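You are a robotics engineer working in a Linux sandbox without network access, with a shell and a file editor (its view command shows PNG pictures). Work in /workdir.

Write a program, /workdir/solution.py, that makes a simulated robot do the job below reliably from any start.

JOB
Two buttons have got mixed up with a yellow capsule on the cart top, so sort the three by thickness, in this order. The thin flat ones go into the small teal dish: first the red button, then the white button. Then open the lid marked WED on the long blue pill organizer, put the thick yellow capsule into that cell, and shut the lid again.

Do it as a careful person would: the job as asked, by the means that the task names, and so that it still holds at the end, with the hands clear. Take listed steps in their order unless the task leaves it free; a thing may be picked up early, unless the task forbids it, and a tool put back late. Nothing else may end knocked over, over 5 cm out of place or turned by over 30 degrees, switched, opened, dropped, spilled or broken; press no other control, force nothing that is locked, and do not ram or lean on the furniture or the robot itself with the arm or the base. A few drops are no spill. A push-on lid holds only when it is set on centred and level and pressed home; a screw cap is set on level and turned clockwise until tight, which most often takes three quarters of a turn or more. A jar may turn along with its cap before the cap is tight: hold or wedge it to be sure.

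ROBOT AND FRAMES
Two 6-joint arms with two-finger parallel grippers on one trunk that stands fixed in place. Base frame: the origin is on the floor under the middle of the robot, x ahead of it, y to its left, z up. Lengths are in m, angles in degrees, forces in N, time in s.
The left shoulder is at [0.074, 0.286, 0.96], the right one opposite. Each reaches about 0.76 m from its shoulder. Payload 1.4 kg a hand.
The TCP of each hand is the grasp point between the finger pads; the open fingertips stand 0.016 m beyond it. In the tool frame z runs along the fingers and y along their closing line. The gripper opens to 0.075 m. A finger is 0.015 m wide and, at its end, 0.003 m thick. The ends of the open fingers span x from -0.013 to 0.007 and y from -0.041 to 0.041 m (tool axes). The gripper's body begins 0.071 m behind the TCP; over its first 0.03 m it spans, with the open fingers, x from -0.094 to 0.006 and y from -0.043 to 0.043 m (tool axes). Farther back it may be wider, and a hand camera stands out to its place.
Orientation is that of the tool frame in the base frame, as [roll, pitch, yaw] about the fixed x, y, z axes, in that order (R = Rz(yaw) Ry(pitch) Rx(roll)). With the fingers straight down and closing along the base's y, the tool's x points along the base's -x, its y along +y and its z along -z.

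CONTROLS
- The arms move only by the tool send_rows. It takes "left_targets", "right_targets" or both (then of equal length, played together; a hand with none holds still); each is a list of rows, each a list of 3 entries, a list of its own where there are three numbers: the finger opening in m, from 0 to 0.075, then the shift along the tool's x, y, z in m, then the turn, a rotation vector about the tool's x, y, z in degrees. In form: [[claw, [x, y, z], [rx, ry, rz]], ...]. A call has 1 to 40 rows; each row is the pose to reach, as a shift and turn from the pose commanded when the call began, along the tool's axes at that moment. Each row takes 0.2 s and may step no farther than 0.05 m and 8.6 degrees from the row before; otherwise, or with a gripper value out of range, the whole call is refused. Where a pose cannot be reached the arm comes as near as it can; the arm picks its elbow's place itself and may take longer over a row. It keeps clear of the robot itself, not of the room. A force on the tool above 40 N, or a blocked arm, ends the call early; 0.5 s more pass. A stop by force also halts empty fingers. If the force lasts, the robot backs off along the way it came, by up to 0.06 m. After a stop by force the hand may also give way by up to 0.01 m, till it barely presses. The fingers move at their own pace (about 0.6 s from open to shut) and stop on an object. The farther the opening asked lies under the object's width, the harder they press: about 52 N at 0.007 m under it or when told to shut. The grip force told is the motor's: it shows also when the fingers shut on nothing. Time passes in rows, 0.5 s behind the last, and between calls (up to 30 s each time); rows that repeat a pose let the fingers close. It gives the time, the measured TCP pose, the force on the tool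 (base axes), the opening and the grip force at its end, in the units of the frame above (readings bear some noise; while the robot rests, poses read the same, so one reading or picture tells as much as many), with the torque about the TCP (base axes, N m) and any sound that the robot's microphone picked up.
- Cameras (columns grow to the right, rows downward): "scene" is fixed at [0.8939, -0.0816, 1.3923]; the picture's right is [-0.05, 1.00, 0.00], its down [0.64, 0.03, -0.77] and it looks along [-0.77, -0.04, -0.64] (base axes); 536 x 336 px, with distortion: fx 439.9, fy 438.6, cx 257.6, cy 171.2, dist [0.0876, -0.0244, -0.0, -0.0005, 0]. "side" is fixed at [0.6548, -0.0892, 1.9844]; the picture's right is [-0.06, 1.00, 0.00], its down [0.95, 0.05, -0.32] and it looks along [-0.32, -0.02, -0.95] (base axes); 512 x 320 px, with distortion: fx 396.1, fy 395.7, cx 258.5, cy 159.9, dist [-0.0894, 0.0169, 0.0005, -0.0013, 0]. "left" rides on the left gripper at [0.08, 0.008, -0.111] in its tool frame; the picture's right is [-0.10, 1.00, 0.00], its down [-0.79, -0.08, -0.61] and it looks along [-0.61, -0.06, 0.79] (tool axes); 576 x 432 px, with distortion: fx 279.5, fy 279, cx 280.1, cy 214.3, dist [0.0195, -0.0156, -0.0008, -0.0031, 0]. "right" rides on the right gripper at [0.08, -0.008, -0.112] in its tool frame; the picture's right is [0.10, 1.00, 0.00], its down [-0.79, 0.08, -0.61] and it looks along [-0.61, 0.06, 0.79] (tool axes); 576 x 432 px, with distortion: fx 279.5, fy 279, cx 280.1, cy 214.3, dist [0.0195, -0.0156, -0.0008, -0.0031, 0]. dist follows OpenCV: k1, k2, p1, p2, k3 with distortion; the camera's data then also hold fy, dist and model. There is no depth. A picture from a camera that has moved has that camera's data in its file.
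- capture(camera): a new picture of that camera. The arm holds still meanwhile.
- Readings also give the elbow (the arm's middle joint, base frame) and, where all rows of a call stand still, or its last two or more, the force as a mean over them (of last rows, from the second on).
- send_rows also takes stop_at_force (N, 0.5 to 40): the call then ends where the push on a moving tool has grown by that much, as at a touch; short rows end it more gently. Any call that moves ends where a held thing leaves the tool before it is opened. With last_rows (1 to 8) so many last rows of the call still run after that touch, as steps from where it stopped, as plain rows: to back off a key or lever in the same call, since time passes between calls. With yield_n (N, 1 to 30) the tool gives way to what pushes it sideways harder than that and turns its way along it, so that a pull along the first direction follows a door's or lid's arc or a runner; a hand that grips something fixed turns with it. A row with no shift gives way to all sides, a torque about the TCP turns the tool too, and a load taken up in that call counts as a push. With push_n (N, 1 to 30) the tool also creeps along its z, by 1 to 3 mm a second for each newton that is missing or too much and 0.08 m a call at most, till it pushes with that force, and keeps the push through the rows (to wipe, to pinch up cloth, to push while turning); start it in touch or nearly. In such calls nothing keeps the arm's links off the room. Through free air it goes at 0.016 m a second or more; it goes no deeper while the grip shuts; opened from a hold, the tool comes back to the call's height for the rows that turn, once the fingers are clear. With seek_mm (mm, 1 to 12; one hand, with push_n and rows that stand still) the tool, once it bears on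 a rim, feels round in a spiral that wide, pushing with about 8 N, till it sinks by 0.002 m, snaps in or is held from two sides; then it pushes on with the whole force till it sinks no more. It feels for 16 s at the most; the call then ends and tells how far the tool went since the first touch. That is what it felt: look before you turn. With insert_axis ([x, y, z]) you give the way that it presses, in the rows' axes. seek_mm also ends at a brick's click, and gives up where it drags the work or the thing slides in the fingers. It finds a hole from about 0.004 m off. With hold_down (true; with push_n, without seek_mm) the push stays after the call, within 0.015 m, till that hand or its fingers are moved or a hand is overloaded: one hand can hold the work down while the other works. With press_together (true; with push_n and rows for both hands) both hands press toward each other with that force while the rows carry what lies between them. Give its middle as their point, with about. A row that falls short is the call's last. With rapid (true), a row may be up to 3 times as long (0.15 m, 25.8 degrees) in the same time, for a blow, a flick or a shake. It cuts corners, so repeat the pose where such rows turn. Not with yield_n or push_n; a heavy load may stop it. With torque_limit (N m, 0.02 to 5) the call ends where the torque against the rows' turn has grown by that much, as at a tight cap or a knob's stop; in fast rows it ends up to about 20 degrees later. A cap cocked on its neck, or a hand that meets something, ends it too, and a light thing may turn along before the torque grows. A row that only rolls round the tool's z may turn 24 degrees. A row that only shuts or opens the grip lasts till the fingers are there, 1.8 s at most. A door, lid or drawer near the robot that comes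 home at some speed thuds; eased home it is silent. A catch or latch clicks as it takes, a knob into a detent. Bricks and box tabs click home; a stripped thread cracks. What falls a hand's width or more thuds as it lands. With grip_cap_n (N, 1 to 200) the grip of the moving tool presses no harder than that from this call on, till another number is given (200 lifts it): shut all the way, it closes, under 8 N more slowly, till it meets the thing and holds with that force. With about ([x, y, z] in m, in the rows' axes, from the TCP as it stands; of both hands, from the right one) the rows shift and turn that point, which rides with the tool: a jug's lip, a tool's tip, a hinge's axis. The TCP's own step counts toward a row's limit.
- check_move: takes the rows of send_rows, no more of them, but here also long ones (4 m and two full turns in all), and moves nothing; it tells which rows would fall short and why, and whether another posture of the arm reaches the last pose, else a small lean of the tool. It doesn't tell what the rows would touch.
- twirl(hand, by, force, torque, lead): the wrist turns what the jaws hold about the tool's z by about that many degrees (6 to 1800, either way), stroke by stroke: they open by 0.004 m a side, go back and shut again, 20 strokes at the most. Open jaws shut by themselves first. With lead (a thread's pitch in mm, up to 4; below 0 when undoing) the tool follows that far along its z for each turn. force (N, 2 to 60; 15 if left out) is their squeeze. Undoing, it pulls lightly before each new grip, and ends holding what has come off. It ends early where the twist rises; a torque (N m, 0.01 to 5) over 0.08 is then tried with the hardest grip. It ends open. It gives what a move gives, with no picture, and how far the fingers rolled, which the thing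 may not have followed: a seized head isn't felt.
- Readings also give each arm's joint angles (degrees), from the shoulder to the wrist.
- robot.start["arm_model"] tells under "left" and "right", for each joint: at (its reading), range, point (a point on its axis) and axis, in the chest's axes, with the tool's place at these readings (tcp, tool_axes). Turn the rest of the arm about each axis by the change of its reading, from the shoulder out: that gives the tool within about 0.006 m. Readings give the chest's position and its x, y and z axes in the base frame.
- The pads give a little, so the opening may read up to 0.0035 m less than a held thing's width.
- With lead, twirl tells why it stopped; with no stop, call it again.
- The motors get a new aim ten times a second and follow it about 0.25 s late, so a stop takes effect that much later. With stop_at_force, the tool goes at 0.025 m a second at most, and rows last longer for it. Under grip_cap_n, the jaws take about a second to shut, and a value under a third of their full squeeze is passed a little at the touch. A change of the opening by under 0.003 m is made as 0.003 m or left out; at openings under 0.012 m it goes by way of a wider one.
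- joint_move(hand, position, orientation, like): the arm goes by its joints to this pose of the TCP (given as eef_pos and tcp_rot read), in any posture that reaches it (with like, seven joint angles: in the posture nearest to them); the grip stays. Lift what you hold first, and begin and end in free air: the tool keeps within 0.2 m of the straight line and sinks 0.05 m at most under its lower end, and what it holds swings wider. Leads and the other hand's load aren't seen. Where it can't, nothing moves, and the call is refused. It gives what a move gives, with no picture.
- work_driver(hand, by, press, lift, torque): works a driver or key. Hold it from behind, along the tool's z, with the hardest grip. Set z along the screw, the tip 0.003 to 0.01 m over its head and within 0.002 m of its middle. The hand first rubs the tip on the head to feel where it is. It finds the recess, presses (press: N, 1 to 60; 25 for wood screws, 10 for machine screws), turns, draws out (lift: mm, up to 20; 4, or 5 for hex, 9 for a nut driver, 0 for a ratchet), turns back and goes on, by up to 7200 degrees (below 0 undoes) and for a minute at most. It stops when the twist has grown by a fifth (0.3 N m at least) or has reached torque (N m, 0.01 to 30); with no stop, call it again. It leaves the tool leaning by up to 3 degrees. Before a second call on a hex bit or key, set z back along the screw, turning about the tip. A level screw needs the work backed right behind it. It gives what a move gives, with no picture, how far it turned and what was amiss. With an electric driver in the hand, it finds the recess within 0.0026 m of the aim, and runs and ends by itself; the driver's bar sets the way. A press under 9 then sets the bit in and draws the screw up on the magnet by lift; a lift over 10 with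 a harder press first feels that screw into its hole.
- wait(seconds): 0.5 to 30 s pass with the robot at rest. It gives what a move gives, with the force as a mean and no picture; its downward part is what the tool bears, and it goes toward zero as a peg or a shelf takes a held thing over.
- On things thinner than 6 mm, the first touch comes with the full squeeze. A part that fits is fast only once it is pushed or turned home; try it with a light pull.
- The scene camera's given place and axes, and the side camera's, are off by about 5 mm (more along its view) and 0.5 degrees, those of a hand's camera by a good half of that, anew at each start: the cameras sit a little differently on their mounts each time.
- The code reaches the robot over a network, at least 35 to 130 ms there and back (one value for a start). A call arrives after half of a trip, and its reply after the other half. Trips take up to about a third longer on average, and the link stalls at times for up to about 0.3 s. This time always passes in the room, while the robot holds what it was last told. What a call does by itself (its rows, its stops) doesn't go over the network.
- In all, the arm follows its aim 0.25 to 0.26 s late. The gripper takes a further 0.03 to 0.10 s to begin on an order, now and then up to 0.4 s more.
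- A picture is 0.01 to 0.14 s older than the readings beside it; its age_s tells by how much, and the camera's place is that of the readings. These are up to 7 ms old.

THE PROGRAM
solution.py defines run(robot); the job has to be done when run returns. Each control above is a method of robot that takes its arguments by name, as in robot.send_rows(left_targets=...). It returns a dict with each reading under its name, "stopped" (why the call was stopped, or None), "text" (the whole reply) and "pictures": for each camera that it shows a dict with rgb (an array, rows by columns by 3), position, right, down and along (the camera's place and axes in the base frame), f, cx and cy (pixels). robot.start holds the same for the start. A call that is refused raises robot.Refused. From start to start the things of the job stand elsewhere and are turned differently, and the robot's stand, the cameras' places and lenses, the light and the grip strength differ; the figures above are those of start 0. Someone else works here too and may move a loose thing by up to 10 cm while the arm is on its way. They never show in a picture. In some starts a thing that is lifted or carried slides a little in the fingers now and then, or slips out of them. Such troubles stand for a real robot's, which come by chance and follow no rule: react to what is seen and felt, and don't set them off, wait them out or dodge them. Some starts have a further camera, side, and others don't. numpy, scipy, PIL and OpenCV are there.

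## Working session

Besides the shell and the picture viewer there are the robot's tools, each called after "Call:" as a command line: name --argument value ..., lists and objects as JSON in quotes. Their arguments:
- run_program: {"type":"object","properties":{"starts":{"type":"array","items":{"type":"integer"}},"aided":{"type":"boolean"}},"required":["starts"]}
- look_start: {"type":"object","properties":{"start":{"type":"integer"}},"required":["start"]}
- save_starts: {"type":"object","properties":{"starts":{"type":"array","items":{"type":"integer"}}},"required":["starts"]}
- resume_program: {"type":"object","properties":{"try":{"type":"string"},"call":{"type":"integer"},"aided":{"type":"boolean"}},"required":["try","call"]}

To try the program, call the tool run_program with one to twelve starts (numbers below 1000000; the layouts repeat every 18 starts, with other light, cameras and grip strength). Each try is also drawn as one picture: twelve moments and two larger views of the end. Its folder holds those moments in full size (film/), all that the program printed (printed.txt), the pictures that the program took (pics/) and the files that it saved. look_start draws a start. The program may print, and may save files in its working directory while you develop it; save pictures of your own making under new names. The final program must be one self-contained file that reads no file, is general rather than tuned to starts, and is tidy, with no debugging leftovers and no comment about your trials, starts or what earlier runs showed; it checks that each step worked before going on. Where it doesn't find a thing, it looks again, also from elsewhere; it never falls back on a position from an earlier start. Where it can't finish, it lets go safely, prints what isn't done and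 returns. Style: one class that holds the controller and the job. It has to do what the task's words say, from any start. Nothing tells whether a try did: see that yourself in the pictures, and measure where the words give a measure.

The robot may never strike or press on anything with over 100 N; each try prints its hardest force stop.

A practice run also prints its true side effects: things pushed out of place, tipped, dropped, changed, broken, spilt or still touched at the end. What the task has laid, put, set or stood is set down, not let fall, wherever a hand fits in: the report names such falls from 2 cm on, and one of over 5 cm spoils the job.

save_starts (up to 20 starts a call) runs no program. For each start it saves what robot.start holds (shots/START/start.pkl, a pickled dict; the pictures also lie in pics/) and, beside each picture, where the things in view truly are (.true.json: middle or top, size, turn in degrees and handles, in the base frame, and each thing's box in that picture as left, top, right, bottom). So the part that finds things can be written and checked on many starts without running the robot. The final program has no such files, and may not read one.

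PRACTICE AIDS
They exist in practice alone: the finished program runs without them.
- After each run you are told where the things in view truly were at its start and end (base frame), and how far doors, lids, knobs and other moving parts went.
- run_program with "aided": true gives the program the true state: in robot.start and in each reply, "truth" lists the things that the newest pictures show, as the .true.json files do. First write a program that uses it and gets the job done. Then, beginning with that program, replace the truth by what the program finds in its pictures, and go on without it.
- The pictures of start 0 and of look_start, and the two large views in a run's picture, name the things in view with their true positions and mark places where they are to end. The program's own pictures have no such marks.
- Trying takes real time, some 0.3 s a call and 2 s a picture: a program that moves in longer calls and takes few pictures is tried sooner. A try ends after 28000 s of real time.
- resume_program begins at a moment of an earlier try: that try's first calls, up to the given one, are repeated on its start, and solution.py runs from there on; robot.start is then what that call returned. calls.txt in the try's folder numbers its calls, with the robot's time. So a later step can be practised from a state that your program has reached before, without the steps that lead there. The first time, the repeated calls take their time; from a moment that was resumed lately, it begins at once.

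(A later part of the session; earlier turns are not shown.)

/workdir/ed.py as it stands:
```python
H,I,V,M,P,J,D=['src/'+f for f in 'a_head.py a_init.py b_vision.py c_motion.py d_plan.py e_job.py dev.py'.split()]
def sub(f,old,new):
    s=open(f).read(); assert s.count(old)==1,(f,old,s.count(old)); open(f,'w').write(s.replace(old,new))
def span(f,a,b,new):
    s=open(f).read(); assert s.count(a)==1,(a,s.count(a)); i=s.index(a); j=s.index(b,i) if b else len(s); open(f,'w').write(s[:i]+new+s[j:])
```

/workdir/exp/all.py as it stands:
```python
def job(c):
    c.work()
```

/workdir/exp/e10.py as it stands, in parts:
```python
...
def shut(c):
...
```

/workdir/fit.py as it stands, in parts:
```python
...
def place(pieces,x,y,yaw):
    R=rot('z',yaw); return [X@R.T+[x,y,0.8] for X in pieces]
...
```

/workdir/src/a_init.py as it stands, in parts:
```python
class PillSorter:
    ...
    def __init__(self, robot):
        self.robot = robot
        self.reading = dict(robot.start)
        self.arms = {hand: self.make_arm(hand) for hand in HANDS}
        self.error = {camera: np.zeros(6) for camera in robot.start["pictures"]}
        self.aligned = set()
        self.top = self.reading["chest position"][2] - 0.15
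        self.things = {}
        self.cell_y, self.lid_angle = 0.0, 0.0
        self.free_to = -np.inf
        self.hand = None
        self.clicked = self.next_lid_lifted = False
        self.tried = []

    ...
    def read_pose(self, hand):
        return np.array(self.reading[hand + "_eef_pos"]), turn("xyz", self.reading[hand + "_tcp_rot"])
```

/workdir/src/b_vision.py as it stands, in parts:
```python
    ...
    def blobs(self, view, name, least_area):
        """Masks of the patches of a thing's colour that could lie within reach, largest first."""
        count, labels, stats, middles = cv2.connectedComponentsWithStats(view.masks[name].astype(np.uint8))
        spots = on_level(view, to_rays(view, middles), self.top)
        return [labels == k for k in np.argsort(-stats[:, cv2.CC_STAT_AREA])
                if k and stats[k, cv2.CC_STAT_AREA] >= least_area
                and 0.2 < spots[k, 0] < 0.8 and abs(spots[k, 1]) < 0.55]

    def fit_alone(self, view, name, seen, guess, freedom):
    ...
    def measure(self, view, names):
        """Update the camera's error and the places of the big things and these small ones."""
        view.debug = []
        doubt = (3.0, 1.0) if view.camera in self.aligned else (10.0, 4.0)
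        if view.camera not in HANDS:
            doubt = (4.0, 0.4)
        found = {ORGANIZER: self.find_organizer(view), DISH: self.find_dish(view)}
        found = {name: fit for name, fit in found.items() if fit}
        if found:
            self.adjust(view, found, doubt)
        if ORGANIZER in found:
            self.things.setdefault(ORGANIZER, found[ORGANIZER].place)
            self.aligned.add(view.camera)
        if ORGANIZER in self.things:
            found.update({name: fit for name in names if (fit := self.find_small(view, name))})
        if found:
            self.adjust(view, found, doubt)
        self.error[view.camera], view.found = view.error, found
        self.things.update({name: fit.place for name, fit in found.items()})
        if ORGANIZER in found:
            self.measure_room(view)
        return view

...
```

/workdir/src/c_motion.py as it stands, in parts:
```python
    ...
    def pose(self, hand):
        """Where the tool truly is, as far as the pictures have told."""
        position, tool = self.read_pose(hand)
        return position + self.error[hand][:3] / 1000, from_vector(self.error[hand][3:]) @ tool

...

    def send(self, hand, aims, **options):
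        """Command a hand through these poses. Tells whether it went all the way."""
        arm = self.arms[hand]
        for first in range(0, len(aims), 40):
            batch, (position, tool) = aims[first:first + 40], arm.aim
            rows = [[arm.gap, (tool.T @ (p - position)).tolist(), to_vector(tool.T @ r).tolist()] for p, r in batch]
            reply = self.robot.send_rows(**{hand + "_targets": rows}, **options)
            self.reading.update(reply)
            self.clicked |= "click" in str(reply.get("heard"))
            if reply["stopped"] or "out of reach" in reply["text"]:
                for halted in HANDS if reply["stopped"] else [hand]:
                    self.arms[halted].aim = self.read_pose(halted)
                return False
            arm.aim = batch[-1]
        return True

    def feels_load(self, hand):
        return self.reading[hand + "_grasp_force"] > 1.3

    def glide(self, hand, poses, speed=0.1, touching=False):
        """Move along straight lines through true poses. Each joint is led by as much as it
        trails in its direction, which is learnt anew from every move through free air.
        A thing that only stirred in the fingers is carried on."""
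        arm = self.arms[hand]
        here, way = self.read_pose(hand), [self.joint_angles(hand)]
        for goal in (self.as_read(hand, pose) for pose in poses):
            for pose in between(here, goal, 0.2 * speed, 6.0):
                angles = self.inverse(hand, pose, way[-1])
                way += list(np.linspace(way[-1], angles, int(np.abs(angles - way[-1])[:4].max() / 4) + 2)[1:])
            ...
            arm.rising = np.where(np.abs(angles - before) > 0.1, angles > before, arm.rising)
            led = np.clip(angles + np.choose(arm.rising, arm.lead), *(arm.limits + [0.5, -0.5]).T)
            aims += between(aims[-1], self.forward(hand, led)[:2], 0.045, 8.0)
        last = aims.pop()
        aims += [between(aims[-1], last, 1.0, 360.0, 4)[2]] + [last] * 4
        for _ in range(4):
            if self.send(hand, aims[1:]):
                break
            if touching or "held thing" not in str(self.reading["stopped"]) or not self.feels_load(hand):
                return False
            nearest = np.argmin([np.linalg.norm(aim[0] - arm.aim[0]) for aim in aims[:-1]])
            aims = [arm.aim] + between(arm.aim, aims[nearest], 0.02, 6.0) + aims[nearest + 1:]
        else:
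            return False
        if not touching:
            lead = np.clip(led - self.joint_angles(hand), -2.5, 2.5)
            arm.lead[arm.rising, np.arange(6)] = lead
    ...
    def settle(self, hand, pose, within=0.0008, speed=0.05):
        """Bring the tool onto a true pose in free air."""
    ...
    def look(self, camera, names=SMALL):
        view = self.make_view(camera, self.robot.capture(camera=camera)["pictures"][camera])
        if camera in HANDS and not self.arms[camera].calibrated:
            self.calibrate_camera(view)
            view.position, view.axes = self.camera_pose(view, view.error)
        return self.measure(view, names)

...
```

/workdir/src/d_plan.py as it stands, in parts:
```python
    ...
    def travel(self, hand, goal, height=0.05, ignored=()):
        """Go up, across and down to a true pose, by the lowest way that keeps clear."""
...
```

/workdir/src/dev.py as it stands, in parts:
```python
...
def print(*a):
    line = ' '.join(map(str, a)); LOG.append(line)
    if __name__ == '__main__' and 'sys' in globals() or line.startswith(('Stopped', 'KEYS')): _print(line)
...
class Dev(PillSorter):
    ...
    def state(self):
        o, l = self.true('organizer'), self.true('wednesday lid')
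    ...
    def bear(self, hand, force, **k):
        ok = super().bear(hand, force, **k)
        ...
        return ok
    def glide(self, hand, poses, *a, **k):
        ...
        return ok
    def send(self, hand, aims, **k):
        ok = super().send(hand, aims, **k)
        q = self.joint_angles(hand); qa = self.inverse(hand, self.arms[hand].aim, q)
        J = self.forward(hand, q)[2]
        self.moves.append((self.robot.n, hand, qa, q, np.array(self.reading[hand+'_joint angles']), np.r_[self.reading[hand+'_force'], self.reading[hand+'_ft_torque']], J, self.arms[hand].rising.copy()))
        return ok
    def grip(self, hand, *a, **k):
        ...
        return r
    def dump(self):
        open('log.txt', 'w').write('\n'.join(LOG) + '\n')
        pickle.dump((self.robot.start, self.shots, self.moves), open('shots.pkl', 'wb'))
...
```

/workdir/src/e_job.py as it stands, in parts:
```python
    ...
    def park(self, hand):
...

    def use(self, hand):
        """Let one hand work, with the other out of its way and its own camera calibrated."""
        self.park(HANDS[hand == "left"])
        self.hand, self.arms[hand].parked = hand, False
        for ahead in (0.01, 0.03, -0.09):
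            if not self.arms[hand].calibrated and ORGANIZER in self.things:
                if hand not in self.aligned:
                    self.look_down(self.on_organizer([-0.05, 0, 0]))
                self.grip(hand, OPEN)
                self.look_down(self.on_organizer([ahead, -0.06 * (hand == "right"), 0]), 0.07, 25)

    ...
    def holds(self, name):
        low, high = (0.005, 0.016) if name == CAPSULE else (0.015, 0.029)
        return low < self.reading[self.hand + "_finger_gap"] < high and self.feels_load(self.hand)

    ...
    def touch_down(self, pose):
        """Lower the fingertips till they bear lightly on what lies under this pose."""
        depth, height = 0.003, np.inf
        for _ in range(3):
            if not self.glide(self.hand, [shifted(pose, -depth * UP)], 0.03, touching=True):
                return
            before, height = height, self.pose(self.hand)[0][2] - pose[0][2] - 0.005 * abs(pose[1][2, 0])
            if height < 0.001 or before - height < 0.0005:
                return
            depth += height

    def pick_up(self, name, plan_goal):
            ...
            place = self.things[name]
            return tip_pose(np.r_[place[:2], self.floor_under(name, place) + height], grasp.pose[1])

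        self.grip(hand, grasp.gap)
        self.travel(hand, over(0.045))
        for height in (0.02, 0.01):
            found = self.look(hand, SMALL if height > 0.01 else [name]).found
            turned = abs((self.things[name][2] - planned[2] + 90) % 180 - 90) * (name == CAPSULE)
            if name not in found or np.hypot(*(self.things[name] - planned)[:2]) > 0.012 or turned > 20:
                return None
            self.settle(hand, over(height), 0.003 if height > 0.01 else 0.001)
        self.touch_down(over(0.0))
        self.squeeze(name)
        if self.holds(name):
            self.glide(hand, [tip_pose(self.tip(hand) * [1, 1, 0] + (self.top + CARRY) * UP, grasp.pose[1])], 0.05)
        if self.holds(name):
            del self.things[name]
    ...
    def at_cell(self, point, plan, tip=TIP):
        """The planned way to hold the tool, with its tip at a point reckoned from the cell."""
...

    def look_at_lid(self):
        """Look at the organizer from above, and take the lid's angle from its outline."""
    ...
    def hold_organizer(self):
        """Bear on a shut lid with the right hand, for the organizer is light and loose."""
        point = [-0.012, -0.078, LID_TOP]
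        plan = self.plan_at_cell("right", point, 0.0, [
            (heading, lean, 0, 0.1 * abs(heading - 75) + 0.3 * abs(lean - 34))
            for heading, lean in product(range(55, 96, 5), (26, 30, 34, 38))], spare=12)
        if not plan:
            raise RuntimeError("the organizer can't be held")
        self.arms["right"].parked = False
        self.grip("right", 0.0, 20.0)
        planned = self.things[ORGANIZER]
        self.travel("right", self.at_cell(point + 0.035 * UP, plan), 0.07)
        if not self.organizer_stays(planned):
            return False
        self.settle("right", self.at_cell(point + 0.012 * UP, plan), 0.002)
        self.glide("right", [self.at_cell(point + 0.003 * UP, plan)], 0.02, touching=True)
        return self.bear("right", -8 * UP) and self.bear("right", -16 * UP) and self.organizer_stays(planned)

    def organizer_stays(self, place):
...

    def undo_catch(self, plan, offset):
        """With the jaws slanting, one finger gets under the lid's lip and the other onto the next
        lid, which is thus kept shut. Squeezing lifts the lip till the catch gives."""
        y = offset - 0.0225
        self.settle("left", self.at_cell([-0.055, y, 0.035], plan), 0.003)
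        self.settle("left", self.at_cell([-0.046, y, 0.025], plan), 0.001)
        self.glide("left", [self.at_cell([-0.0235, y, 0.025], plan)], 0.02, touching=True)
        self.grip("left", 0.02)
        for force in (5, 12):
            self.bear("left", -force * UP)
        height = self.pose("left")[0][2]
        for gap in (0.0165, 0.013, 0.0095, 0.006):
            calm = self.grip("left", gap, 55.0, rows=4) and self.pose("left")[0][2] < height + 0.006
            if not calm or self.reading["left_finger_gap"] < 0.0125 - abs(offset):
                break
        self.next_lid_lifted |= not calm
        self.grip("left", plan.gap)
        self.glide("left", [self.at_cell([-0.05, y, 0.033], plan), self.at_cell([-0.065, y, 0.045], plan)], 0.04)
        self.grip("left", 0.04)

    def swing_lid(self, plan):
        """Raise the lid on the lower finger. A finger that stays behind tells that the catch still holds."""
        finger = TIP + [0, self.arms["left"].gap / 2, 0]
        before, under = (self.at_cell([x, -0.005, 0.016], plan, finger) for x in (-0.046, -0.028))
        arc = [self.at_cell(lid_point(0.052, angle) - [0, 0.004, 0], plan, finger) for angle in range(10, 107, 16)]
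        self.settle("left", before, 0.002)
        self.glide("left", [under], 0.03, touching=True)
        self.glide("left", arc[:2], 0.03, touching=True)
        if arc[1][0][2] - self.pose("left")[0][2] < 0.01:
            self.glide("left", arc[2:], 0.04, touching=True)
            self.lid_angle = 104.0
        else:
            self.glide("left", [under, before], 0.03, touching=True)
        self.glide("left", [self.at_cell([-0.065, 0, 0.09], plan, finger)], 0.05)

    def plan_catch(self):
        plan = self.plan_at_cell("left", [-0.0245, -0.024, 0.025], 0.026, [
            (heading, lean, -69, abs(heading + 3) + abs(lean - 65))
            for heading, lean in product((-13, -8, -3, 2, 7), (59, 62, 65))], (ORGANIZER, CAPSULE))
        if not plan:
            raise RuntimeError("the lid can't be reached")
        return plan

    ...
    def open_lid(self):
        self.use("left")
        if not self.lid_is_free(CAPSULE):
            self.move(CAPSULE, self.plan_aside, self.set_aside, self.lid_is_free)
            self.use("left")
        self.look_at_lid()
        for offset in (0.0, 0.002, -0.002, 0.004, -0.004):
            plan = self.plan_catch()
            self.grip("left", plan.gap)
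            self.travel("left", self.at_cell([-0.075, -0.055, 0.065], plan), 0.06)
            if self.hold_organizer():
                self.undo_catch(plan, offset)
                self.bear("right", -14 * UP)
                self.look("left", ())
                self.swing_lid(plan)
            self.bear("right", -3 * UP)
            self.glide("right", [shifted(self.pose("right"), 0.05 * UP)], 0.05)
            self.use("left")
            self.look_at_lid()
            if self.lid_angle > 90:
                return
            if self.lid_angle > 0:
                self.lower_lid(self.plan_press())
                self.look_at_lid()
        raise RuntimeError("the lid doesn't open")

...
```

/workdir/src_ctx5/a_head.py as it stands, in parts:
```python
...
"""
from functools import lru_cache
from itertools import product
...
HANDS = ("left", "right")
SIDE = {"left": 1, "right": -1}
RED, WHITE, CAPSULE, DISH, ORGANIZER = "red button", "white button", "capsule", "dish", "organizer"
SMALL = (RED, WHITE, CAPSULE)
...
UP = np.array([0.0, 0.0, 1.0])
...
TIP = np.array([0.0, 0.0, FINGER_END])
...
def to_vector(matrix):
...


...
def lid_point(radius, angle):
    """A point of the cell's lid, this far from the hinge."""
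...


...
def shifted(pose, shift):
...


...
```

```bash
cd /workdir && mkdir -p src_ctx6 && cp src/*.py src_ctx6/
cat > /tmp/e.py <<'E'
from ed import *
span(M,'    def send(self, hand, aims','    def feels_load','''    def send(self, hand, aims, **options):
        """Command a hand through these poses. Tells whether it went all the way."""
        arm = self.arms[hand]
        for first in range(0, len(aims), 40):
            batch, (position, tool) = aims[first:first + 40], arm.aim
            rows = [[arm.gap, (tool.T @ (p - position)).tolist(), to_vector(tool.T @ r).tolist()] for p, r in batch]
            reply = self.robot.send_rows(**{hand + "_targets": rows}, **options)
            self.reading.update(reply)
            self.clicked |= "click" in str(reply.get("heard"))
            self.stopped = reply["stopped"] or ""
            if self.stopped or "out of reach" in reply["text"]:
                self.reading.update(self.robot.wait(seconds=0.5))
                self.relax(hand)
                if self.stopped:
                    self.arms[OTHER[hand]].aim = self.read_pose(OTHER[hand])
                return False
            arm.aim = batch[-1]
        return True

    def relax(self, hand):
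        """Command a hand to be where it is. It then presses no more, and its command is known."""
        self.arms[hand].aim = self.read_pose(hand)
        with suppress(self.robot.Refused):
            self.reading.update(self.robot.joint_move(
                hand=hand, position=self.reading[hand + "_eef_pos"], orientation=self.reading[hand + "_tcp_rot"],
                like=self.reading[hand + "_joint angles"]))

''')
sub(M,'"held thing" not in str(self.reading["stopped"])','"held thing" not in self.stopped')
sub(H,'from functools import','from contextlib import suppress\nfrom functools import')
sub(H,'SIDE = {"left": 1, "right": -1}\n','SIDE, OTHER = {"left": 1, "right": -1}, {"left": "right", "right": "left"}\n')
sub(I,'        self.hand = None\n','        self.hand, self.stopped = None, ""\n')
sub(J,'self.park(HANDS[hand == "left"])','self.park(OTHER[hand])')
sub(J,'''            if height < 0.001 or before - height < 0.0005:
                return
            depth += height
''','''            if height < 0.001:
                return
            if before - height < 0.0005:
                break
            depth += height
        self.relax(self.hand)
''')
sub(J,'(0.005, 0.016) if name == CAPSULE','(0.005, 0.013) if name == CAPSULE')
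sub(J,'''        return self.bear("right", -8 * UP) and self.bear("right", -16 * UP) and self.organizer_stays(planned)
''','''        return (self.bear("right", -8 * UP) and self.bear("right", -16 * UP)
                and self.send("right", [self.arms["right"].aim] * 3, push_n=12.0, hold_down=True)
                and self.organizer_stays(planned))
''')
span(J,'    def undo_catch','    def swing_lid','''    def undo_catch(self, plan, offset):
        """With the jaws slanting, one finger gets under the lid's lip and the other onto the next
        lid, which is thus kept shut. Squeezing step by step lifts the lip till the catch gives."""
        y = offset - 0.0225
        self.grip("left", plan.gap)
        self.settle("left", self.at_cell([-0.055, y, 0.035], plan), 0.003)
        self.settle("left", self.at_cell([-0.046, y, 0.025], plan), 0.001)
        self.glide("left", [self.at_cell([-0.0235, y, 0.025], plan)], 0.02, touching=True)
        self.grip("left", 0.02)
        self.glide("left", [self.at_cell([-0.0245, y, 0.012], plan)], 0.02, touching=True)
        self.bear("left", -11 * UP)
        height, force = self.pose("left")[0][2], 0.0
        for gap in (0.0165, 0.013, 0.0095, 0.006, 0.0025):
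            calm = self.grip("left", gap, 55.0, rows=4) and self.pose("left")[0][2] < height + 0.008
            before, force = force, self.reading["left_grasp_force"]
            if not calm or force < before - 2.5:
                break
        self.next_lid_lifted |= not calm
        self.grip("left", 0.02)
        self.relax("left")
        self.grip("left", plan.gap)
        self.glide("left", [self.at_cell([-0.05, y, 0.033], plan), self.at_cell([-0.065, y, 0.045], plan)], 0.04)

''')
span(J,'    def swing_lid','    def plan_catch','''    def swing_lid(self, plan):
        """Raise the lid on the lower finger. A finger that stays behind tells that the catch still holds."""
        self.grip("left", 0.04)
        self.look("left", ())
        finger = TIP + [0, self.arms["left"].gap / 2, 0]
        before, under = (self.at_cell([x, -0.005, 0.016], plan, finger) for x in (-0.046, -0.028))
        arc = [self.at_cell(lid_point(0.052, angle) - [0, 0.004, 0], plan, finger) for angle in range(10, 107, 16)]
        self.settle("left", before, 0.002)
        self.glide("left", [under], 0.03, touching=True)
        self.glide("left", arc[:2], 0.03, touching=True)
        if arc[1][0][2] - self.pose("left")[0][2] > 0.01:
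            self.glide("left", [under, before], 0.03, touching=True)
            self.glide("left", [self.at_cell([-0.065, -0.0225, 0.045], plan)], 0.04)
            return False
        self.glide("left", arc[2:], 0.04, touching=True)
        self.glide("left", [self.at_cell([-0.065, 0, 0.09], plan, finger)], 0.05)
        self.lid_angle = 104.0
        return True

''')
span(J,'        for offset in (0.0, 0.002','            self.use("left")\n            self.look_at_lid()\n            if self.lid_angle > 90','''        pinched = False
        for offset in (0.0, 0.002, -0.002, 0.004, -0.004):
            plan = self.plan_catch()
            self.grip("left", plan.gap)
            self.travel("left", self.at_cell([-0.075, -0.055, 0.065], plan), 0.06)
            if self.hold_organizer() and not (pinched and self.swing_lid(plan)):
                self.undo_catch(plan, offset)
                self.swing_lid(plan)
                pinched = True
            self.relax("right")
            self.glide("right", [shifted(self.pose("right"), 0.05 * UP)], 0.05)
''')
sub(V,'''        """Masks of the patches of a thing's colour that could lie within reach, largest first."""''','''        """Masks of the patches of a thing's colour within reach and near its last place, largest first."""''')
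sub(V,'''                and 0.2 < spots[k, 0] < 0.8 and abs(spots[k, 1]) < 0.55]
''','''                and 0.2 < spots[k, 0] < 0.8 and abs(spots[k, 1]) < 0.55 and self.moved(name, spots[k]) < 0.27]

    def moved(self, name, place):
        """How far a place is from where a thing was last seen."""
        return np.hypot(*(place[:2] - self.things.get(name, place)[:2]))
''')
sub(V,'found = {name: fit for name, fit in found.items() if fit}','found = {name: fit for name, fit in found.items() if fit and self.moved(name, fit.place) < 0.2}')
sub(J,'np.hypot(*(self.things[name] - planned)[:2]) > 0.012','self.moved(name, planned) > 0.012')
sub(D,'''    def dump(self):''','''    def relax(self, hand):
        super().relax(hand); print(f"#{self.robot.n} relax {hand} F {self.reading[hand+'_force']}", self.state())
    def dump(self):''')
E
python3 /tmp/e.py 2>&1 || PYTHONPATH=. python3 /tmp/e.py; ./build.sh src/dev.py exp/all.py; python3 rp.py 29s8:21 | head -1
```

```text
29s8 21 right err [-18.2   2.9   2.9  -1.2  -1.7  -0.4]  dis[-14.    1.9]
```

Call:
run_program --starts '[7,8,10,14,15,16,17]' --aided true

```text
start 7: the program ran to its end; ended at 388 s after 156 calls; force stops 0; side effects: none; picture: runs/033_start7/film.png
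truly, at the start (base frame, m): coat button middle [0.376, 0.009, 0.802], turned 1.0 degrees; pill dish middle [0.506, -0.164, 0.81], turned 165.0 degrees; coat button middle [0.393, -0.073, 0.802], turned -55.0 degrees; morning pill organizer wednesday lid middle [0.493, 0.07, 0.826], turned to -0.0 degrees (shut 0.0, open 110.0); fish oil capsule middle [0.386, 0.18, 0.805], turned 166.0 degrees; morning pill organizer wednesday cell top [0.498, 0.07, 0.804], turned -90.0 degrees; microwave power dial middle [0.383, 0.37, 1.04], turned to 180.0 degrees (shut 0.0, open 180.0); microwave timer middle [0.383, 0.37, 0.93], turned to 0.0 degrees (shut 0.0, open 200.0); morning pill organizer monday lid middle [0.493, 0.141, 0.826], turned to -0.0 degrees (shut 0.0, open 110.0); morning pill organizer sunday lid middle [0.493, 0.177, 0.826], turned to -0.0 degrees (shut 0.0, open 110.0); morning pill organizer tuesday lid middle [0.493, 0.106, 0.826], turned to -0.0 degrees (shut 0.0, open 110.0); morning pill organizer thursday lid middle [0.493, 0.034, 0.826], turned to -0.0 degrees (shut 0.0, open 110.0); morning pill organizer middle [0.498, 0.07, 0.812], turned -90.0 degrees; morning pill organizer friday lid middle [0.493, -0.002, 0.826], turned to -0.0 degrees (shut 0.0, open 110.0); morning pill organizer saturday lid middle [0.493, -0.037, 0.826], turned to -0.0 degrees (shut 0.0, open 110.0); cart leaf bracket middle [0.339, 0.384, 0.733], turned to 0.0 degrees (shut 0.0, open 90.0)
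truly, at the end (base frame, m): coat button middle [0.492, -0.165, 0.807], turned 1.0 degrees; pill dish middle [0.506, -0.164, 0.81], turned 165.0 degrees; coat button middle [0.522, -0.162, 0.807], turned -39.0 degrees; morning pill organizer wednesday lid middle [0.508, 0.067, 0.826], turned to -0.0 degrees (shut 0.0, open 110.0); morning pill organizer wednesday cell top [0.513, 0.067, 0.804], turned -92.0 degrees; microwave power dial middle [0.383, 0.37, 1.04], turned to 180.0 degrees (shut 0.0, open 180.0); cart leaf bracket middle [0.339, 0.384, 0.733], turned to 0.0 degrees (shut 0.0, open 90.0); morning pill organizer sunday lid middle [0.513, 0.174, 0.826], turned to -0.0 degrees (shut 0.0, open 110.0); morning pill organizer monday lid middle [0.511, 0.138, 0.826], turned to -0.0 degrees (shut 0.0, open 110.0); morning pill organizer tuesday lid middle [0.51, 0.103, 0.826], turned to -0.0 degrees (shut 0.0, open 110.0); morning pill organizer middle [0.513, 0.067, 0.812], turned -92.0 degrees; morning pill organizer thursday lid middle [0.507, 0.031, 0.826], turned to -0.0 degrees (shut 0.0, open 110.0); morning pill organizer saturday lid middle [0.504, -0.04, 0.826], turned to -0.0 degrees (shut 0.0, open 110.0); microwave door middle [0.403, 0.626, 0.972], turned to 0.0 degrees (shut 0.0, open 100.0); morning pill organizer friday lid middle [0.505, -0.004, 0.826], turned to -0.0 degrees (shut 0.0, open 110.0); microwave middle [0.591, 0.57, 0.967], turned -90.0 degrees
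truly, parts that move: morning pill organizer wednesday lid turns from 0 (shut) to 110 (open) degrees: -0 at the start, -0 to 105.9 on the way, -0 at the end; microwave power dial turns from 0 (shut) to 180 (open) degrees: 180 at the start, 180 to 180 on the way, 180 at the end; microwave timer turns from 0 (shut) to 200 (open) degrees: 0 at the start, 0 to 0 on the way, 0 at the end; morning pill organizer monday lid turns from 0 (shut) to 110 (open) degrees: -0 at the start, -0 to -0 on the way, -0 at the end; morning pill organizer sunday lid turns from 0 (shut) to 110 (open) degrees: -0 at the start, -0 to -0 on the way, -0 at the end; morning pill organizer tuesday lid turns from 0 (shut) to 110 (open) degrees: -0 at the start, -0 to -0 on the way, -0 at the end; morning pill organizer thursday lid turns from 0 (shut) to 110 (open) degrees: -0 at the start, -0 to -0 on the way, -0 at the end; morning pill organizer friday lid turns from 0 (shut) to 110 (open) degrees: -0 at the start, -0 to -0 on the way, -0 at the end
KEYS calls 156 cpu 36

start 8: the program ran to its end; ended at 414 s after 174 calls; force stops 0; side effects: none; picture: runs/033_start8/film.png
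truly, at the start (base frame, m): coat button middle [0.393, 0.104, 0.802], turned -163.0 degrees; pill dish middle [0.575, -0.138, 0.81], turned -54.0 degrees; coat button middle [0.385, 0.058, 0.802], turned -109.0 degrees; morning pill organizer wednesday lid middle [0.465, 0.113, 0.826], turned to -0.0 degrees (shut 0.0, open 110.0); fish oil capsule middle [0.389, 0.224, 0.805], turned -31.0 degrees; morning pill organizer wednesday cell top [0.47, 0.113, 0.804], turned -90.0 degrees; microwave power dial middle [0.383, 0.37, 1.04], turned to 180.0 degrees (shut 0.0, open 180.0); microwave timer middle [0.383, 0.37, 0.93], turned to 0.0 degrees (shut 0.0, open 200.0); morning pill organizer monday lid middle [0.465, 0.184, 0.826], turned to -0.0 degrees (shut 0.0, open 110.0); morning pill organizer sunday lid middle [0.465, 0.22, 0.826], turned to -0.0 degrees (shut 0.0, open 110.0); morning pill organizer tuesday lid middle [0.465, 0.149, 0.826], turned to -0.0 degrees (shut 0.0, open 110.0); morning pill organizer saturday lid middle [0.465, 0.006, 0.826], turned to -0.0 degrees (shut 0.0, open 110.0); morning pill organizer friday lid middle [0.465, 0.041, 0.826], turned to -0.0 degrees (shut 0.0, open 110.0); morning pill organizer thursday lid middle [0.465, 0.077, 0.826], turned to -0.0 degrees (shut 0.0, open 110.0); morning pill organizer middle [0.47, 0.113, 0.812], turned -90.0 degrees; cart leaf bracket middle [0.339, 0.384, 0.733], turned to 0.0 degrees (shut 0.0, open 90.0)
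truly, at the end (base frame, m): coat button middle [0.597, -0.141, 0.807], turned -165.0 degrees; pill dish middle [0.575, -0.138, 0.81], turned -54.0 degrees; coat button middle [0.56, -0.14, 0.807], turned -109.0 degrees; morning pill organizer wednesday lid middle [0.471, 0.115, 0.826], turned to -0.0 degrees (shut 0.0, open 110.0); morning pill organizer wednesday cell top [0.476, 0.115, 0.804], turned -91.0 degrees; morning pill organizer sunday lid middle [0.472, 0.222, 0.826], turned to -0.0 degrees (shut 0.0, open 110.0); morning pill organizer monday lid middle [0.472, 0.186, 0.826], turned to -0.0 degrees (shut 0.0, open 110.0); cart leaf bracket middle [0.339, 0.384, 0.733], turned to 0.0 degrees (shut 0.0, open 90.0); morning pill organizer tuesday lid middle [0.471, 0.15, 0.826], turned to -0.0 degrees (shut 0.0, open 110.0); morning pill organizer middle [0.476, 0.115, 0.812], turned -91.0 degrees; morning pill organizer thursday lid middle [0.47, 0.079, 0.826], turned to -0.0 degrees (shut 0.0, open 110.0); morning pill organizer friday lid middle [0.47, 0.043, 0.826], turned to -0.0 degrees (shut 0.0, open 110.0); morning pill organizer saturday lid middle [0.469, 0.007, 0.826], turned to -0.0 degrees (shut 0.0, open 110.0); microwave door middle [0.403, 0.626, 0.972], turned to 0.0 degrees (shut 0.0, open 100.0); utensil carousel turntable middle [0.5, 0.518, 1.148], turned to 0.0 degrees (shut 0.0, open 360.0); microwave middle [0.591, 0.57, 0.967], turned -90.0 degrees
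truly, parts that move: morning pill organizer wednesday lid turns from 0 (shut) to 110 (open) degrees: -0 at the start, -0 to 101.6 on the way, -0 at the end; microwave power dial turns from 0 (shut) to 180 (open) degrees: 180 at the start, 180 to 180 on the way, 180 at the end; microwave timer turns from 0 (shut) to 200 (open) degrees: 0 at the start, 0 to 0 on the way, 0 at the end; morning pill organizer monday lid turns from 0 (shut) to 110 (open) degrees: -0 at the start, -0 to -0 on the way, -0 at the end; morning pill organizer sunday lid turns from 0 (shut) to 110 (open) degrees: -0 at the start, -0 to -0 on the way, -0 at the end; morning pill organizer tuesday lid turns from 0 (shut) to 110 (open) degrees: -0 at the start, -0 to -0 on the way, -0 at the end; morning pill organizer saturday lid turns from 0 (shut) to 110 (open) degrees: -0 at the start, -0 to -0 on the way, -0 at the end; morning pill organizer friday lid turns from 0 (shut) to 110 (open) degrees: -0 at the start, -0 to -0 on the way, -0 at the end
KEYS calls 174 cpu 39

start 10: the program ran to its end; ended at 416 s after 173 calls; force stops 0; side effects: none; picture: runs/033_start10/film.png
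truly, at the start (base frame, m): coat button middle [0.492, 0.002, 0.802], turned 95.0 degrees; pill dish middle [0.447, -0.148, 0.81], turned 38.0 degrees; coat button middle [0.367, -0.038, 0.802], turned -37.0 degrees; morning pill organizer wednesday lid middle [0.435, 0.07, 0.826], turned to -0.0 degrees (shut 0.0, open 110.0); fish oil capsule middle [0.384, 0.165, 0.805], turned 162.0 degrees; morning pill organizer wednesday cell top [0.44, 0.07, 0.804], turned -90.0 degrees; morning pill organizer monday lid middle [0.435, 0.141, 0.826], turned to -0.0 degrees (shut 0.0, open 110.0); morning pill organizer tuesday lid middle [0.435, 0.106, 0.826], turned to -0.0 degrees (shut 0.0, open 110.0); morning pill organizer sunday lid middle [0.435, 0.177, 0.826], turned to -0.0 degrees (shut 0.0, open 110.0); morning pill organizer thursday lid middle [0.435, 0.034, 0.826], turned to -0.0 degrees (shut 0.0, open 110.0); microwave power dial middle [0.383, 0.37, 1.04], turned to 180.0 degrees (shut 0.0, open 180.0); morning pill organizer middle [0.44, 0.07, 0.812], turned -90.0 degrees; morning pill organizer friday lid middle [0.435, -0.002, 0.826], turned to -0.0 degrees (shut 0.0, open 110.0); microwave timer middle [0.383, 0.37, 0.93], turned to 0.0 degrees (shut 0.0, open 200.0); morning pill organizer saturday lid middle [0.435, -0.037, 0.826], turned to -0.0 degrees (shut 0.0, open 110.0); cart leaf bracket middle [0.339, 0.384, 0.733], turned to 0.0 degrees (shut 0.0, open 90.0)
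truly, at the end (base frame, m): coat button middle [0.466, -0.148, 0.807], turned 93.0 degrees; pill dish middle [0.447, -0.148, 0.81], turned 38.0 degrees; coat button middle [0.429, -0.148, 0.807], turned -38.0 degrees; morning pill organizer wednesday lid middle [0.438, 0.071, 0.826], turned to -0.0 degrees (shut 0.0, open 110.0); morning pill organizer wednesday cell top [0.443, 0.071, 0.804], turned -91.0 degrees; microwave timer middle [0.383, 0.37, 0.93], turned to 0.0 degrees (shut 0.0, open 200.0); microwave power dial middle [0.383, 0.37, 1.04], turned to 180.0 degrees (shut 0.0, open 180.0); morning pill organizer sunday lid middle [0.439, 0.178, 0.826], turned to -0.0 degrees (shut 0.0, open 110.0); cart leaf bracket middle [0.339, 0.384, 0.733], turned to 0.0 degrees (shut 0.0, open 90.0); morning pill organizer monday lid middle [0.439, 0.142, 0.826], turned to -0.0 degrees (shut 0.0, open 110.0); morning pill organizer tuesday lid middle [0.439, 0.107, 0.826], turned to -0.0 degrees (shut 0.0, open 110.0); morning pill organizer middle [0.443, 0.071, 0.812], turned -91.0 degrees; morning pill organizer thursday lid middle [0.438, 0.035, 0.826], turned to -0.0 degrees (shut 0.0, open 110.0); morning pill organizer saturday lid middle [0.437, -0.036, 0.826], turned to -0.0 degrees (shut 0.0, open 110.0); morning pill organizer friday lid middle [0.437, -0.001, 0.826], turned to -0.0 degrees (shut 0.0, open 110.0); microwave door middle [0.403, 0.626, 0.972], turned to 0.0 degrees (shut 0.0, open 100.0)
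truly, parts that move: morning pill organizer wednesday lid turns from 0 (shut) to 110 (open) degrees: -0 at the start, -0 to 101.5 on the way, -0 at the end; morning pill organizer monday lid turns from 0 (shut) to 110 (open) degrees: -0 at the start, -0 to -0 on the way, -0 at the end; morning pill organizer tuesday lid turns from 0 (shut) to 110 (open) degrees: -0 at the start, -0 to -0 on the way, -0 at the end; morning pill organizer sunday lid turns from 0 (shut) to 110 (open) degrees: -0 at the start, -0 to -0 on the way, -0 at the end; morning pill organizer thursday lid turns from 0 (shut) to 110 (open) degrees: -0 at the start, -0 to -0 on the way, -0 at the end; microwave power dial turns from 0 (shut) to 180 (open) degrees: 180 at the start, 180 to 180 on the way, 180 at the end; morning pill organizer friday lid turns from 0 (shut) to 110 (open) degrees: -0 at the start, -0 to -0 on the way, -0 at the end; microwave timer turns from 0 (shut) to 200 (open) degrees: 0 at the start, 0 to 0 on the way, 0 at the end
KEYS calls 173 cpu 39

start 14: the program ran to its end; ended at 887 s after 389 calls; force stops 0; side effects: pill box was pushed out of place; picture: runs/033_start14/film.png
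truly, at the start (base frame, m): coat button middle [0.37, -0.097, 0.802], turned -134.0 degrees; pill dish middle [0.47, -0.213, 0.81], turned 0.0 degrees; coat button middle [0.382, -0.186, 0.802], turned 93.0 degrees; morning pill organizer wednesday lid middle [0.465, -0.023, 0.826], turned to -0.0 degrees (shut 0.0, open 110.0); fish oil capsule middle [0.38, -0.044, 0.805], turned -148.0 degrees; morning pill organizer wednesday cell top [0.47, -0.023, 0.804], turned -90.0 degrees; morning pill organizer saturday lid middle [0.465, -0.13, 0.826], turned to -0.0 degrees (shut 0.0, open 110.0); microwave timer middle [0.383, 0.32, 0.93], turned to 0.0 degrees (shut 0.0, open 200.0); morning pill organizer sunday lid middle [0.465, 0.084, 0.826], turned to -0.0 degrees (shut 0.0, open 110.0); morning pill organizer monday lid middle [0.465, 0.048, 0.826], turned to -0.0 degrees (shut 0.0, open 110.0); morning pill organizer friday lid middle [0.465, -0.095, 0.826], turned to -0.0 degrees (shut 0.0, open 110.0); morning pill organizer tuesday lid middle [0.465, 0.013, 0.826], turned to -0.0 degrees (shut 0.0, open 110.0); morning pill organizer thursday lid middle [0.465, -0.059, 0.826], turned to -0.0 degrees (shut 0.0, open 110.0); morning pill organizer middle [0.47, -0.023, 0.812], turned -90.0 degrees; cart leaf bracket middle [0.339, 0.334, 0.733], turned to 0.0 degrees (shut 0.0, open 90.0)
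truly, at the end (base frame, m): coat button middle [0.463, -0.202, 0.807], turned -122.0 degrees; pill dish middle [0.47, -0.214, 0.81], turned 0.0 degrees; coat button middle [0.478, -0.227, 0.807], turned 35.0 degrees; morning pill organizer wednesday lid middle [0.574, -0.072, 0.855], turned to 110.0 degrees (shut 0.0, open 110.0); fish oil capsule middle [0.537, -0.048, 0.809], turned 144.0 degrees; morning pill organizer wednesday cell top [0.543, -0.052, 0.804], turned -122.0 degrees; cart leaf bracket middle [0.339, 0.334, 0.733], turned to 0.0 degrees (shut 0.0, open 90.0); morning pill organizer saturday lid middle [0.482, -0.141, 0.826], turned to -0.0 degrees (shut 0.0, open 110.0); morning pill organizer friday lid middle [0.501, -0.11, 0.826], turned to -0.0 degrees (shut 0.0, open 110.0); microwave door middle [0.403, 0.576, 0.972], turned to 0.0 degrees (shut 0.0, open 100.0); morning pill organizer thursday lid middle [0.52, -0.08, 0.826], turned to -0.0 degrees (shut 0.0, open 110.0); utensil carousel turntable middle [0.5, 0.468, 1.148], turned to 0.0 degrees (shut 0.0, open 360.0); microwave middle [0.591, 0.52, 0.967], turned -90.0 degrees; morning pill organizer middle [0.543, -0.052, 0.812], turned -122.0 degrees; polka dot crock middle [0.5, 0.468, 1.255], turned 0.0 degrees; morning pill organizer tuesday lid middle [0.558, -0.019, 0.826], turned to -0.0 degrees (shut 0.0, open 110.0)
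truly, parts that move: morning pill organizer wednesday lid turns from 0 (shut) to 110 (open) degrees: -0 at the start, -0 to 110 on the way, 110 at the end; morning pill organizer saturday lid turns from 0 (shut) to 110 (open) degrees: -0 at the start, -0 to -0 on the way, -0 at the end; microwave timer turns from 0 (shut) to 200 (open) degrees: 0 at the start, 0 to 0 on the way, 0 at the end; morning pill organizer sunday lid turns from 0 (shut) to 110 (open) degrees: -0 at the start, -0 to -0 on the way, -0 at the end; morning pill organizer monday lid turns from 0 (shut) to 110 (open) degrees: -0 at the start, -0 to -0 on the way, -0 at the end; morning pill organizer friday lid turns from 0 (shut) to 110 (open) degrees: -0 at the start, -0 to -0 on the way, -0 at the end; morning pill organizer tuesday lid turns from 0 (shut) to 110 (open) degrees: -0 at the start, -0 to -0 on the way, -0 at the end; morning pill organizer thursday lid turns from 0 (shut) to 110 (open) degrees: -0 at the start, -0 to -0 on the way, -0 at the end
Stopped, as the capsule is nowhere to be seen. Not done: put the capsule into the WED cell, shut the WED lid.
KEYS calls 389 cpu 65

start 15: the program ran to its end; ended at 472 s after 202 calls; force stops 1, the hardest at 40 N; side effects: none; picture: runs/033_start15/film.png
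truly, at the start (base frame, m): coat button middle [0.416, 0.039, 0.802], turned -47.0 degrees; pill dish middle [0.503, -0.131, 0.81], turned -8.0 degrees; coat button middle [0.413, -0.108, 0.802], turned -169.0 degrees; morning pill organizer wednesday lid middle [0.515, 0.103, 0.826], turned to -0.0 degrees (shut 0.0, open 110.0); fish oil capsule middle [0.456, 0.081, 0.805], turned -164.0 degrees; morning pill organizer wednesday cell top [0.52, 0.103, 0.804], turned -90.0 degrees; microwave power dial middle [0.433, 0.37, 1.04], turned to 180.0 degrees (shut 0.0, open 180.0); microwave timer middle [0.433, 0.37, 0.93], turned to 0.0 degrees (shut 0.0, open 200.0); morning pill organizer monday lid middle [0.515, 0.174, 0.826], turned to -0.0 degrees (shut 0.0, open 110.0); morning pill organizer sunday lid middle [0.515, 0.21, 0.826], turned to -0.0 degrees (shut 0.0, open 110.0); morning pill organizer tuesday lid middle [0.515, 0.139, 0.826], turned to -0.0 degrees (shut 0.0, open 110.0); morning pill organizer saturday lid middle [0.515, -0.004, 0.826], turned to -0.0 degrees (shut 0.0, open 110.0); morning pill organizer thursday lid middle [0.515, 0.067, 0.826], turned to -0.0 degrees (shut 0.0, open 110.0); morning pill organizer middle [0.52, 0.103, 0.812], turned -90.0 degrees; morning pill organizer friday lid middle [0.515, 0.031, 0.826], turned to -0.0 degrees (shut 0.0, open 110.0); cart leaf bracket middle [0.389, 0.384, 0.733], turned to 0.0 degrees (shut 0.0, open 90.0)
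truly, at the end (base frame, m): coat button middle [0.49, -0.132, 0.807], turned -46.0 degrees; pill dish middle [0.505, -0.13, 0.81], turned -8.0 degrees; coat button middle [0.525, -0.131, 0.807], turned -170.0 degrees; morning pill organizer wednesday lid middle [0.526, 0.101, 0.826], turned to -0.0 degrees (shut 0.0, open 110.0); fish oil capsule middle [0.532, 0.101, 0.809], turned -178.0 degrees; morning pill organizer wednesday cell top [0.531, 0.101, 0.804], turned -94.0 degrees; cart leaf bracket middle [0.389, 0.384, 0.733], turned to 0.0 degrees (shut 0.0, open 90.0); morning pill organizer sunday lid middle [0.534, 0.208, 0.826], turned to -0.0 degrees (shut 0.0, open 110.0); morning pill organizer monday lid middle [0.531, 0.172, 0.826], turned to -0.0 degrees (shut 0.0, open 110.0); morning pill organizer tuesday lid middle [0.529, 0.137, 0.826], turned to -0.0 degrees (shut 0.0, open 110.0); morning pill organizer middle [0.531, 0.101, 0.812], turned -94.0 degrees; morning pill organizer thursday lid middle [0.524, 0.066, 0.826], turned to -0.0 degrees (shut 0.0, open 110.0); morning pill organizer friday lid middle [0.521, 0.03, 0.826], turned to -0.0 degrees (shut 0.0, open 110.0); morning pill organizer saturday lid middle [0.519, -0.006, 0.826], turned to -0.0 degrees (shut 0.0, open 110.0); microwave door middle [0.453, 0.626, 0.972], turned to 0.0 degrees (shut 0.0, open 100.0); utensil carousel turntable middle [0.55, 0.518, 1.148], turned to 0.0 degrees (shut 0.0, open 360.0)
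truly, parts that move: morning pill organizer wednesday lid turns from 0 (shut) to 110 (open) degrees: -0 at the start, -0 to 100.9 on the way, -0 at the end; microwave power dial turns from 0 (shut) to 180 (open) degrees: 180 at the start, 180 to 180 on the way, 180 at the end; microwave timer turns from 0 (shut) to 200 (open) degrees: 0 at the start, 0 to 0 on the way, 0 at the end; morning pill organizer monday lid turns from 0 (shut) to 110 (open) degrees: -0 at the start, -0 to -0 on the way, -0 at the end; morning pill organizer sunday lid turns from 0 (shut) to 110 (open) degrees: -0 at the start, -0 to -0 on the way, -0 at the end; morning pill organizer tuesday lid turns from 0 (shut) to 110 (open) degrees: -0 at the start, -0 to -0 on the way, -0 at the end; morning pill organizer saturday lid turns from 0 (shut) to 110 (open) degrees: -0 at the start, -0 to -0 on the way, -0 at the end; morning pill organizer thursday lid turns from 0 (shut) to 110 (open) degrees: -0 at the start, -0 to 0.1 on the way, -0 at the end
KEYS calls 202 cpu 42

start 16: the program ran to its end; ended at 388 s after 162 calls; force stops 0; side effects: none; picture: runs/033_start16/film.png
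truly, at the start (base frame, m): coat button middle [0.458, 0.04, 0.802], turned -12.0 degrees; pill dish middle [0.533, -0.215, 0.81], turned 16.0 degrees; coat button middle [0.434, -0.13, 0.802], turned -117.0 degrees; morning pill organizer wednesday lid middle [0.515, 0.075, 0.826], turned to -0.0 degrees (shut 0.0, open 110.0); fish oil capsule middle [0.416, 0.123, 0.805], turned 26.0 degrees; morning pill organizer wednesday cell top [0.52, 0.075, 0.804], turned -90.0 degrees; microwave power dial middle [0.433, 0.32, 1.04], turned to 180.0 degrees (shut 0.0, open 180.0); microwave timer middle [0.433, 0.32, 0.93], turned to 0.0 degrees (shut 0.0, open 200.0); morning pill organizer monday lid middle [0.515, 0.146, 0.826], turned to -0.0 degrees (shut 0.0, open 110.0); morning pill organizer tuesday lid middle [0.515, 0.111, 0.826], turned to -0.0 degrees (shut 0.0, open 110.0); morning pill organizer sunday lid middle [0.515, 0.182, 0.826], turned to -0.0 degrees (shut 0.0, open 110.0); morning pill organizer thursday lid middle [0.515, 0.039, 0.826], turned to -0.0 degrees (shut 0.0, open 110.0); morning pill organizer middle [0.52, 0.075, 0.812], turned -90.0 degrees; morning pill organizer saturday lid middle [0.515, -0.032, 0.826], turned to -0.0 degrees (shut 0.0, open 110.0); morning pill organizer friday lid middle [0.515, 0.003, 0.826], turned to -0.0 degrees (shut 0.0, open 110.0); cart leaf bracket middle [0.389, 0.334, 0.733], turned to 0.0 degrees (shut 0.0, open 90.0)
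truly, at the end (base frame, m): coat button middle [0.554, -0.216, 0.807], turned -11.0 degrees; pill dish middle [0.533, -0.216, 0.81], turned 16.0 degrees; coat button middle [0.517, -0.216, 0.807], turned -117.0 degrees; morning pill organizer wednesday lid middle [0.524, 0.074, 0.826], turned to -0.0 degrees (shut 0.0, open 110.0); morning pill organizer wednesday cell top [0.529, 0.074, 0.804], turned -93.0 degrees; microwave timer middle [0.433, 0.32, 0.93], turned to 0.0 degrees (shut 0.0, open 200.0); microwave power dial middle [0.433, 0.32, 1.04], turned to 180.0 degrees (shut 0.0, open 180.0); cart leaf bracket middle [0.389, 0.334, 0.733], turned to 0.0 degrees (shut 0.0, open 90.0); morning pill organizer sunday lid middle [0.53, 0.181, 0.826], turned to -0.0 degrees (shut 0.0, open 110.0); morning pill organizer monday lid middle [0.528, 0.146, 0.826], turned to -0.0 degrees (shut 0.0, open 110.0); morning pill organizer tuesday lid middle [0.526, 0.11, 0.826], turned to -0.0 degrees (shut 0.0, open 110.0); microwave door middle [0.453, 0.576, 0.972], turned to 0.0 degrees (shut 0.0, open 100.0); morning pill organizer middle [0.529, 0.074, 0.812], turned -93.0 degrees; morning pill organizer thursday lid middle [0.523, 0.039, 0.826], turned to -0.0 degrees (shut 0.0, open 110.0); morning pill organizer saturday lid middle [0.519, -0.033, 0.826], turned to -0.0 degrees (shut 0.0, open 110.0); utensil carousel turntable middle [0.55, 0.468, 1.148], turned to 0.0 degrees (shut 0.0, open 360.0)
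truly, parts that move: morning pill organizer wednesday lid turns from 0 (shut) to 110 (open) degrees: -0 at the start, -0 to 105.3 on the way, -0 at the end; microwave power dial turns from 0 (shut) to 180 (open) degrees: 180 at the start, 180 to 180 on the way, 180 at the end; microwave timer turns from 0 (shut) to 200 (open) degrees: 0 at the start, 0 to 0 on the way, 0 at the end; morning pill organizer monday lid turns from 0 (shut) to 110 (open) degrees: -0 at the start, -0 to -0 on the way, -0 at the end; morning pill organizer tuesday lid turns from 0 (shut) to 110 (open) degrees: -0 at the start, -0 to -0 on the way, -0 at the end; morning pill organizer sunday lid turns from 0 (shut) to 110 (open) degrees: -0 at the start, -0 to -0 on the way, -0 at the end; morning pill organizer thursday lid turns from 0 (shut) to 110 (open) degrees: -0 at the start, -0 to -0 on the way, -0 at the end; morning pill organizer saturday lid turns from 0 (shut) to 110 (open) degrees: -0 at the start, -0 to -0 on the way, -0 at the end
KEYS calls 162 cpu 35

start 17: the program ran to its end; ended at 403 s after 163 calls; force stops 1, the hardest at 40 N; side effects: none; picture: runs/033_start17/film.png
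truly, at the start (base frame, m): coat button middle [0.39, 0.004, 0.802], turned 67.0 degrees; pill dish middle [0.568, -0.217, 0.81], turned 80.0 degrees; coat button middle [0.372, -0.065, 0.802], turned 68.0 degrees; morning pill organizer wednesday lid middle [0.444, 0.02, 0.826], turned to -0.0 degrees (shut 0.0, open 110.0); fish oil capsule middle [0.394, 0.097, 0.805], turned 33.0 degrees; morning pill organizer wednesday cell top [0.449, 0.02, 0.804], turned -90.0 degrees; morning pill organizer monday lid middle [0.444, 0.091, 0.826], turned to -0.0 degrees (shut 0.0, open 110.0); morning pill organizer tuesday lid middle [0.444, 0.056, 0.826], turned to -0.0 degrees (shut 0.0, open 110.0); morning pill organizer sunday lid middle [0.444, 0.127, 0.826], turned to -0.0 degrees (shut 0.0, open 110.0); morning pill organizer saturday lid middle [0.444, -0.087, 0.826], turned to -0.0 degrees (shut 0.0, open 110.0); microwave power dial middle [0.383, 0.32, 1.04], turned to 180.0 degrees (shut 0.0, open 180.0); morning pill organizer friday lid middle [0.444, -0.052, 0.826], turned to -0.0 degrees (shut 0.0, open 110.0); morning pill organizer thursday lid middle [0.444, -0.016, 0.826], turned to -0.0 degrees (shut 0.0, open 110.0); microwave timer middle [0.383, 0.32, 0.93], turned to 0.0 degrees (shut 0.0, open 200.0); morning pill organizer middle [0.449, 0.02, 0.812], turned -90.0 degrees; cart leaf bracket middle [0.339, 0.334, 0.733], turned to 0.0 degrees (shut 0.0, open 90.0)
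truly, at the end (base frame, m): coat button middle [0.578, -0.223, 0.807], turned 66.0 degrees; pill dish middle [0.568, -0.217, 0.81], turned 80.0 degrees; coat button middle [0.556, -0.21, 0.807], turned 38.0 degrees; morning pill organizer wednesday lid middle [0.451, 0.021, 0.826], turned to -0.0 degrees (shut 0.0, open 110.0); morning pill organizer wednesday cell top [0.456, 0.02, 0.804], turned -92.0 degrees; microwave timer middle [0.383, 0.32, 0.93], turned to 0.0 degrees (shut 0.0, open 200.0); microwave power dial middle [0.383, 0.32, 1.04], turned to 180.0 degrees (shut 0.0, open 180.0); cart leaf bracket middle [0.339, 0.334, 0.733], turned to 0.0 degrees (shut 0.0, open 90.0); morning pill organizer sunday lid middle [0.454, 0.128, 0.826], turned to -0.0 degrees (shut 0.0, open 110.0); morning pill organizer monday lid middle [0.453, 0.092, 0.826], turned to -0.0 degrees (shut 0.0, open 110.0); morning pill organizer saturday lid middle [0.447, -0.086, 0.826], turned to -0.0 degrees (shut 0.0, open 110.0); morning pill organizer tuesday lid middle [0.452, 0.056, 0.826], turned to -0.0 degrees (shut 0.0, open 110.0); morning pill organizer friday lid middle [0.448, -0.051, 0.826], turned to -0.0 degrees (shut 0.0, open 110.0); microwave door middle [0.403, 0.576, 0.972], turned to 0.0 degrees (shut 0.0, open 100.0); morning pill organizer thursday lid middle [0.45, -0.015, 0.826], turned to -0.0 degrees (shut 0.0, open 110.0); utensil carousel turntable middle [0.5, 0.468, 1.148], turned to 0.0 degrees (shut 0.0, open 360.0)
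truly, parts that move: morning pill organizer wednesday lid turns from 0 (shut) to 110 (open) degrees: -0 at the start, -0 to 102.1 on the way, -0 at the end; morning pill organizer monday lid turns from 0 (shut) to 110 (open) degrees: -0 at the start, -0 to -0 on the way, -0 at the end; morning pill organizer tuesday lid turns from 0 (shut) to 110 (open) degrees: -0 at the start, -0 to -0 on the way, -0 at the end; morning pill organizer sunday lid turns from 0 (shut) to 110 (open) degrees: -0 at the start, -0 to -0 on the way, -0 at the end; morning pill organizer saturday lid turns from 0 (shut) to 110 (open) degrees: -0 at the start, -0 to -0 on the way, -0 at the end; microwave power dial turns from 0 (shut) to 180 (open) degrees: 180 at the start, 180 to 180 on the way, 180 at the end; morning pill organizer friday lid turns from 0 (shut) to 110 (open) degrees: -0 at the start, -0 to -0 on the way, -0 at the end; morning pill organizer thursday lid turns from 0 (shut) to 110 (open) degrees: -0 at the start, -0 to -0 on the way, -0 at the end
KEYS calls 163 cpu 41
```

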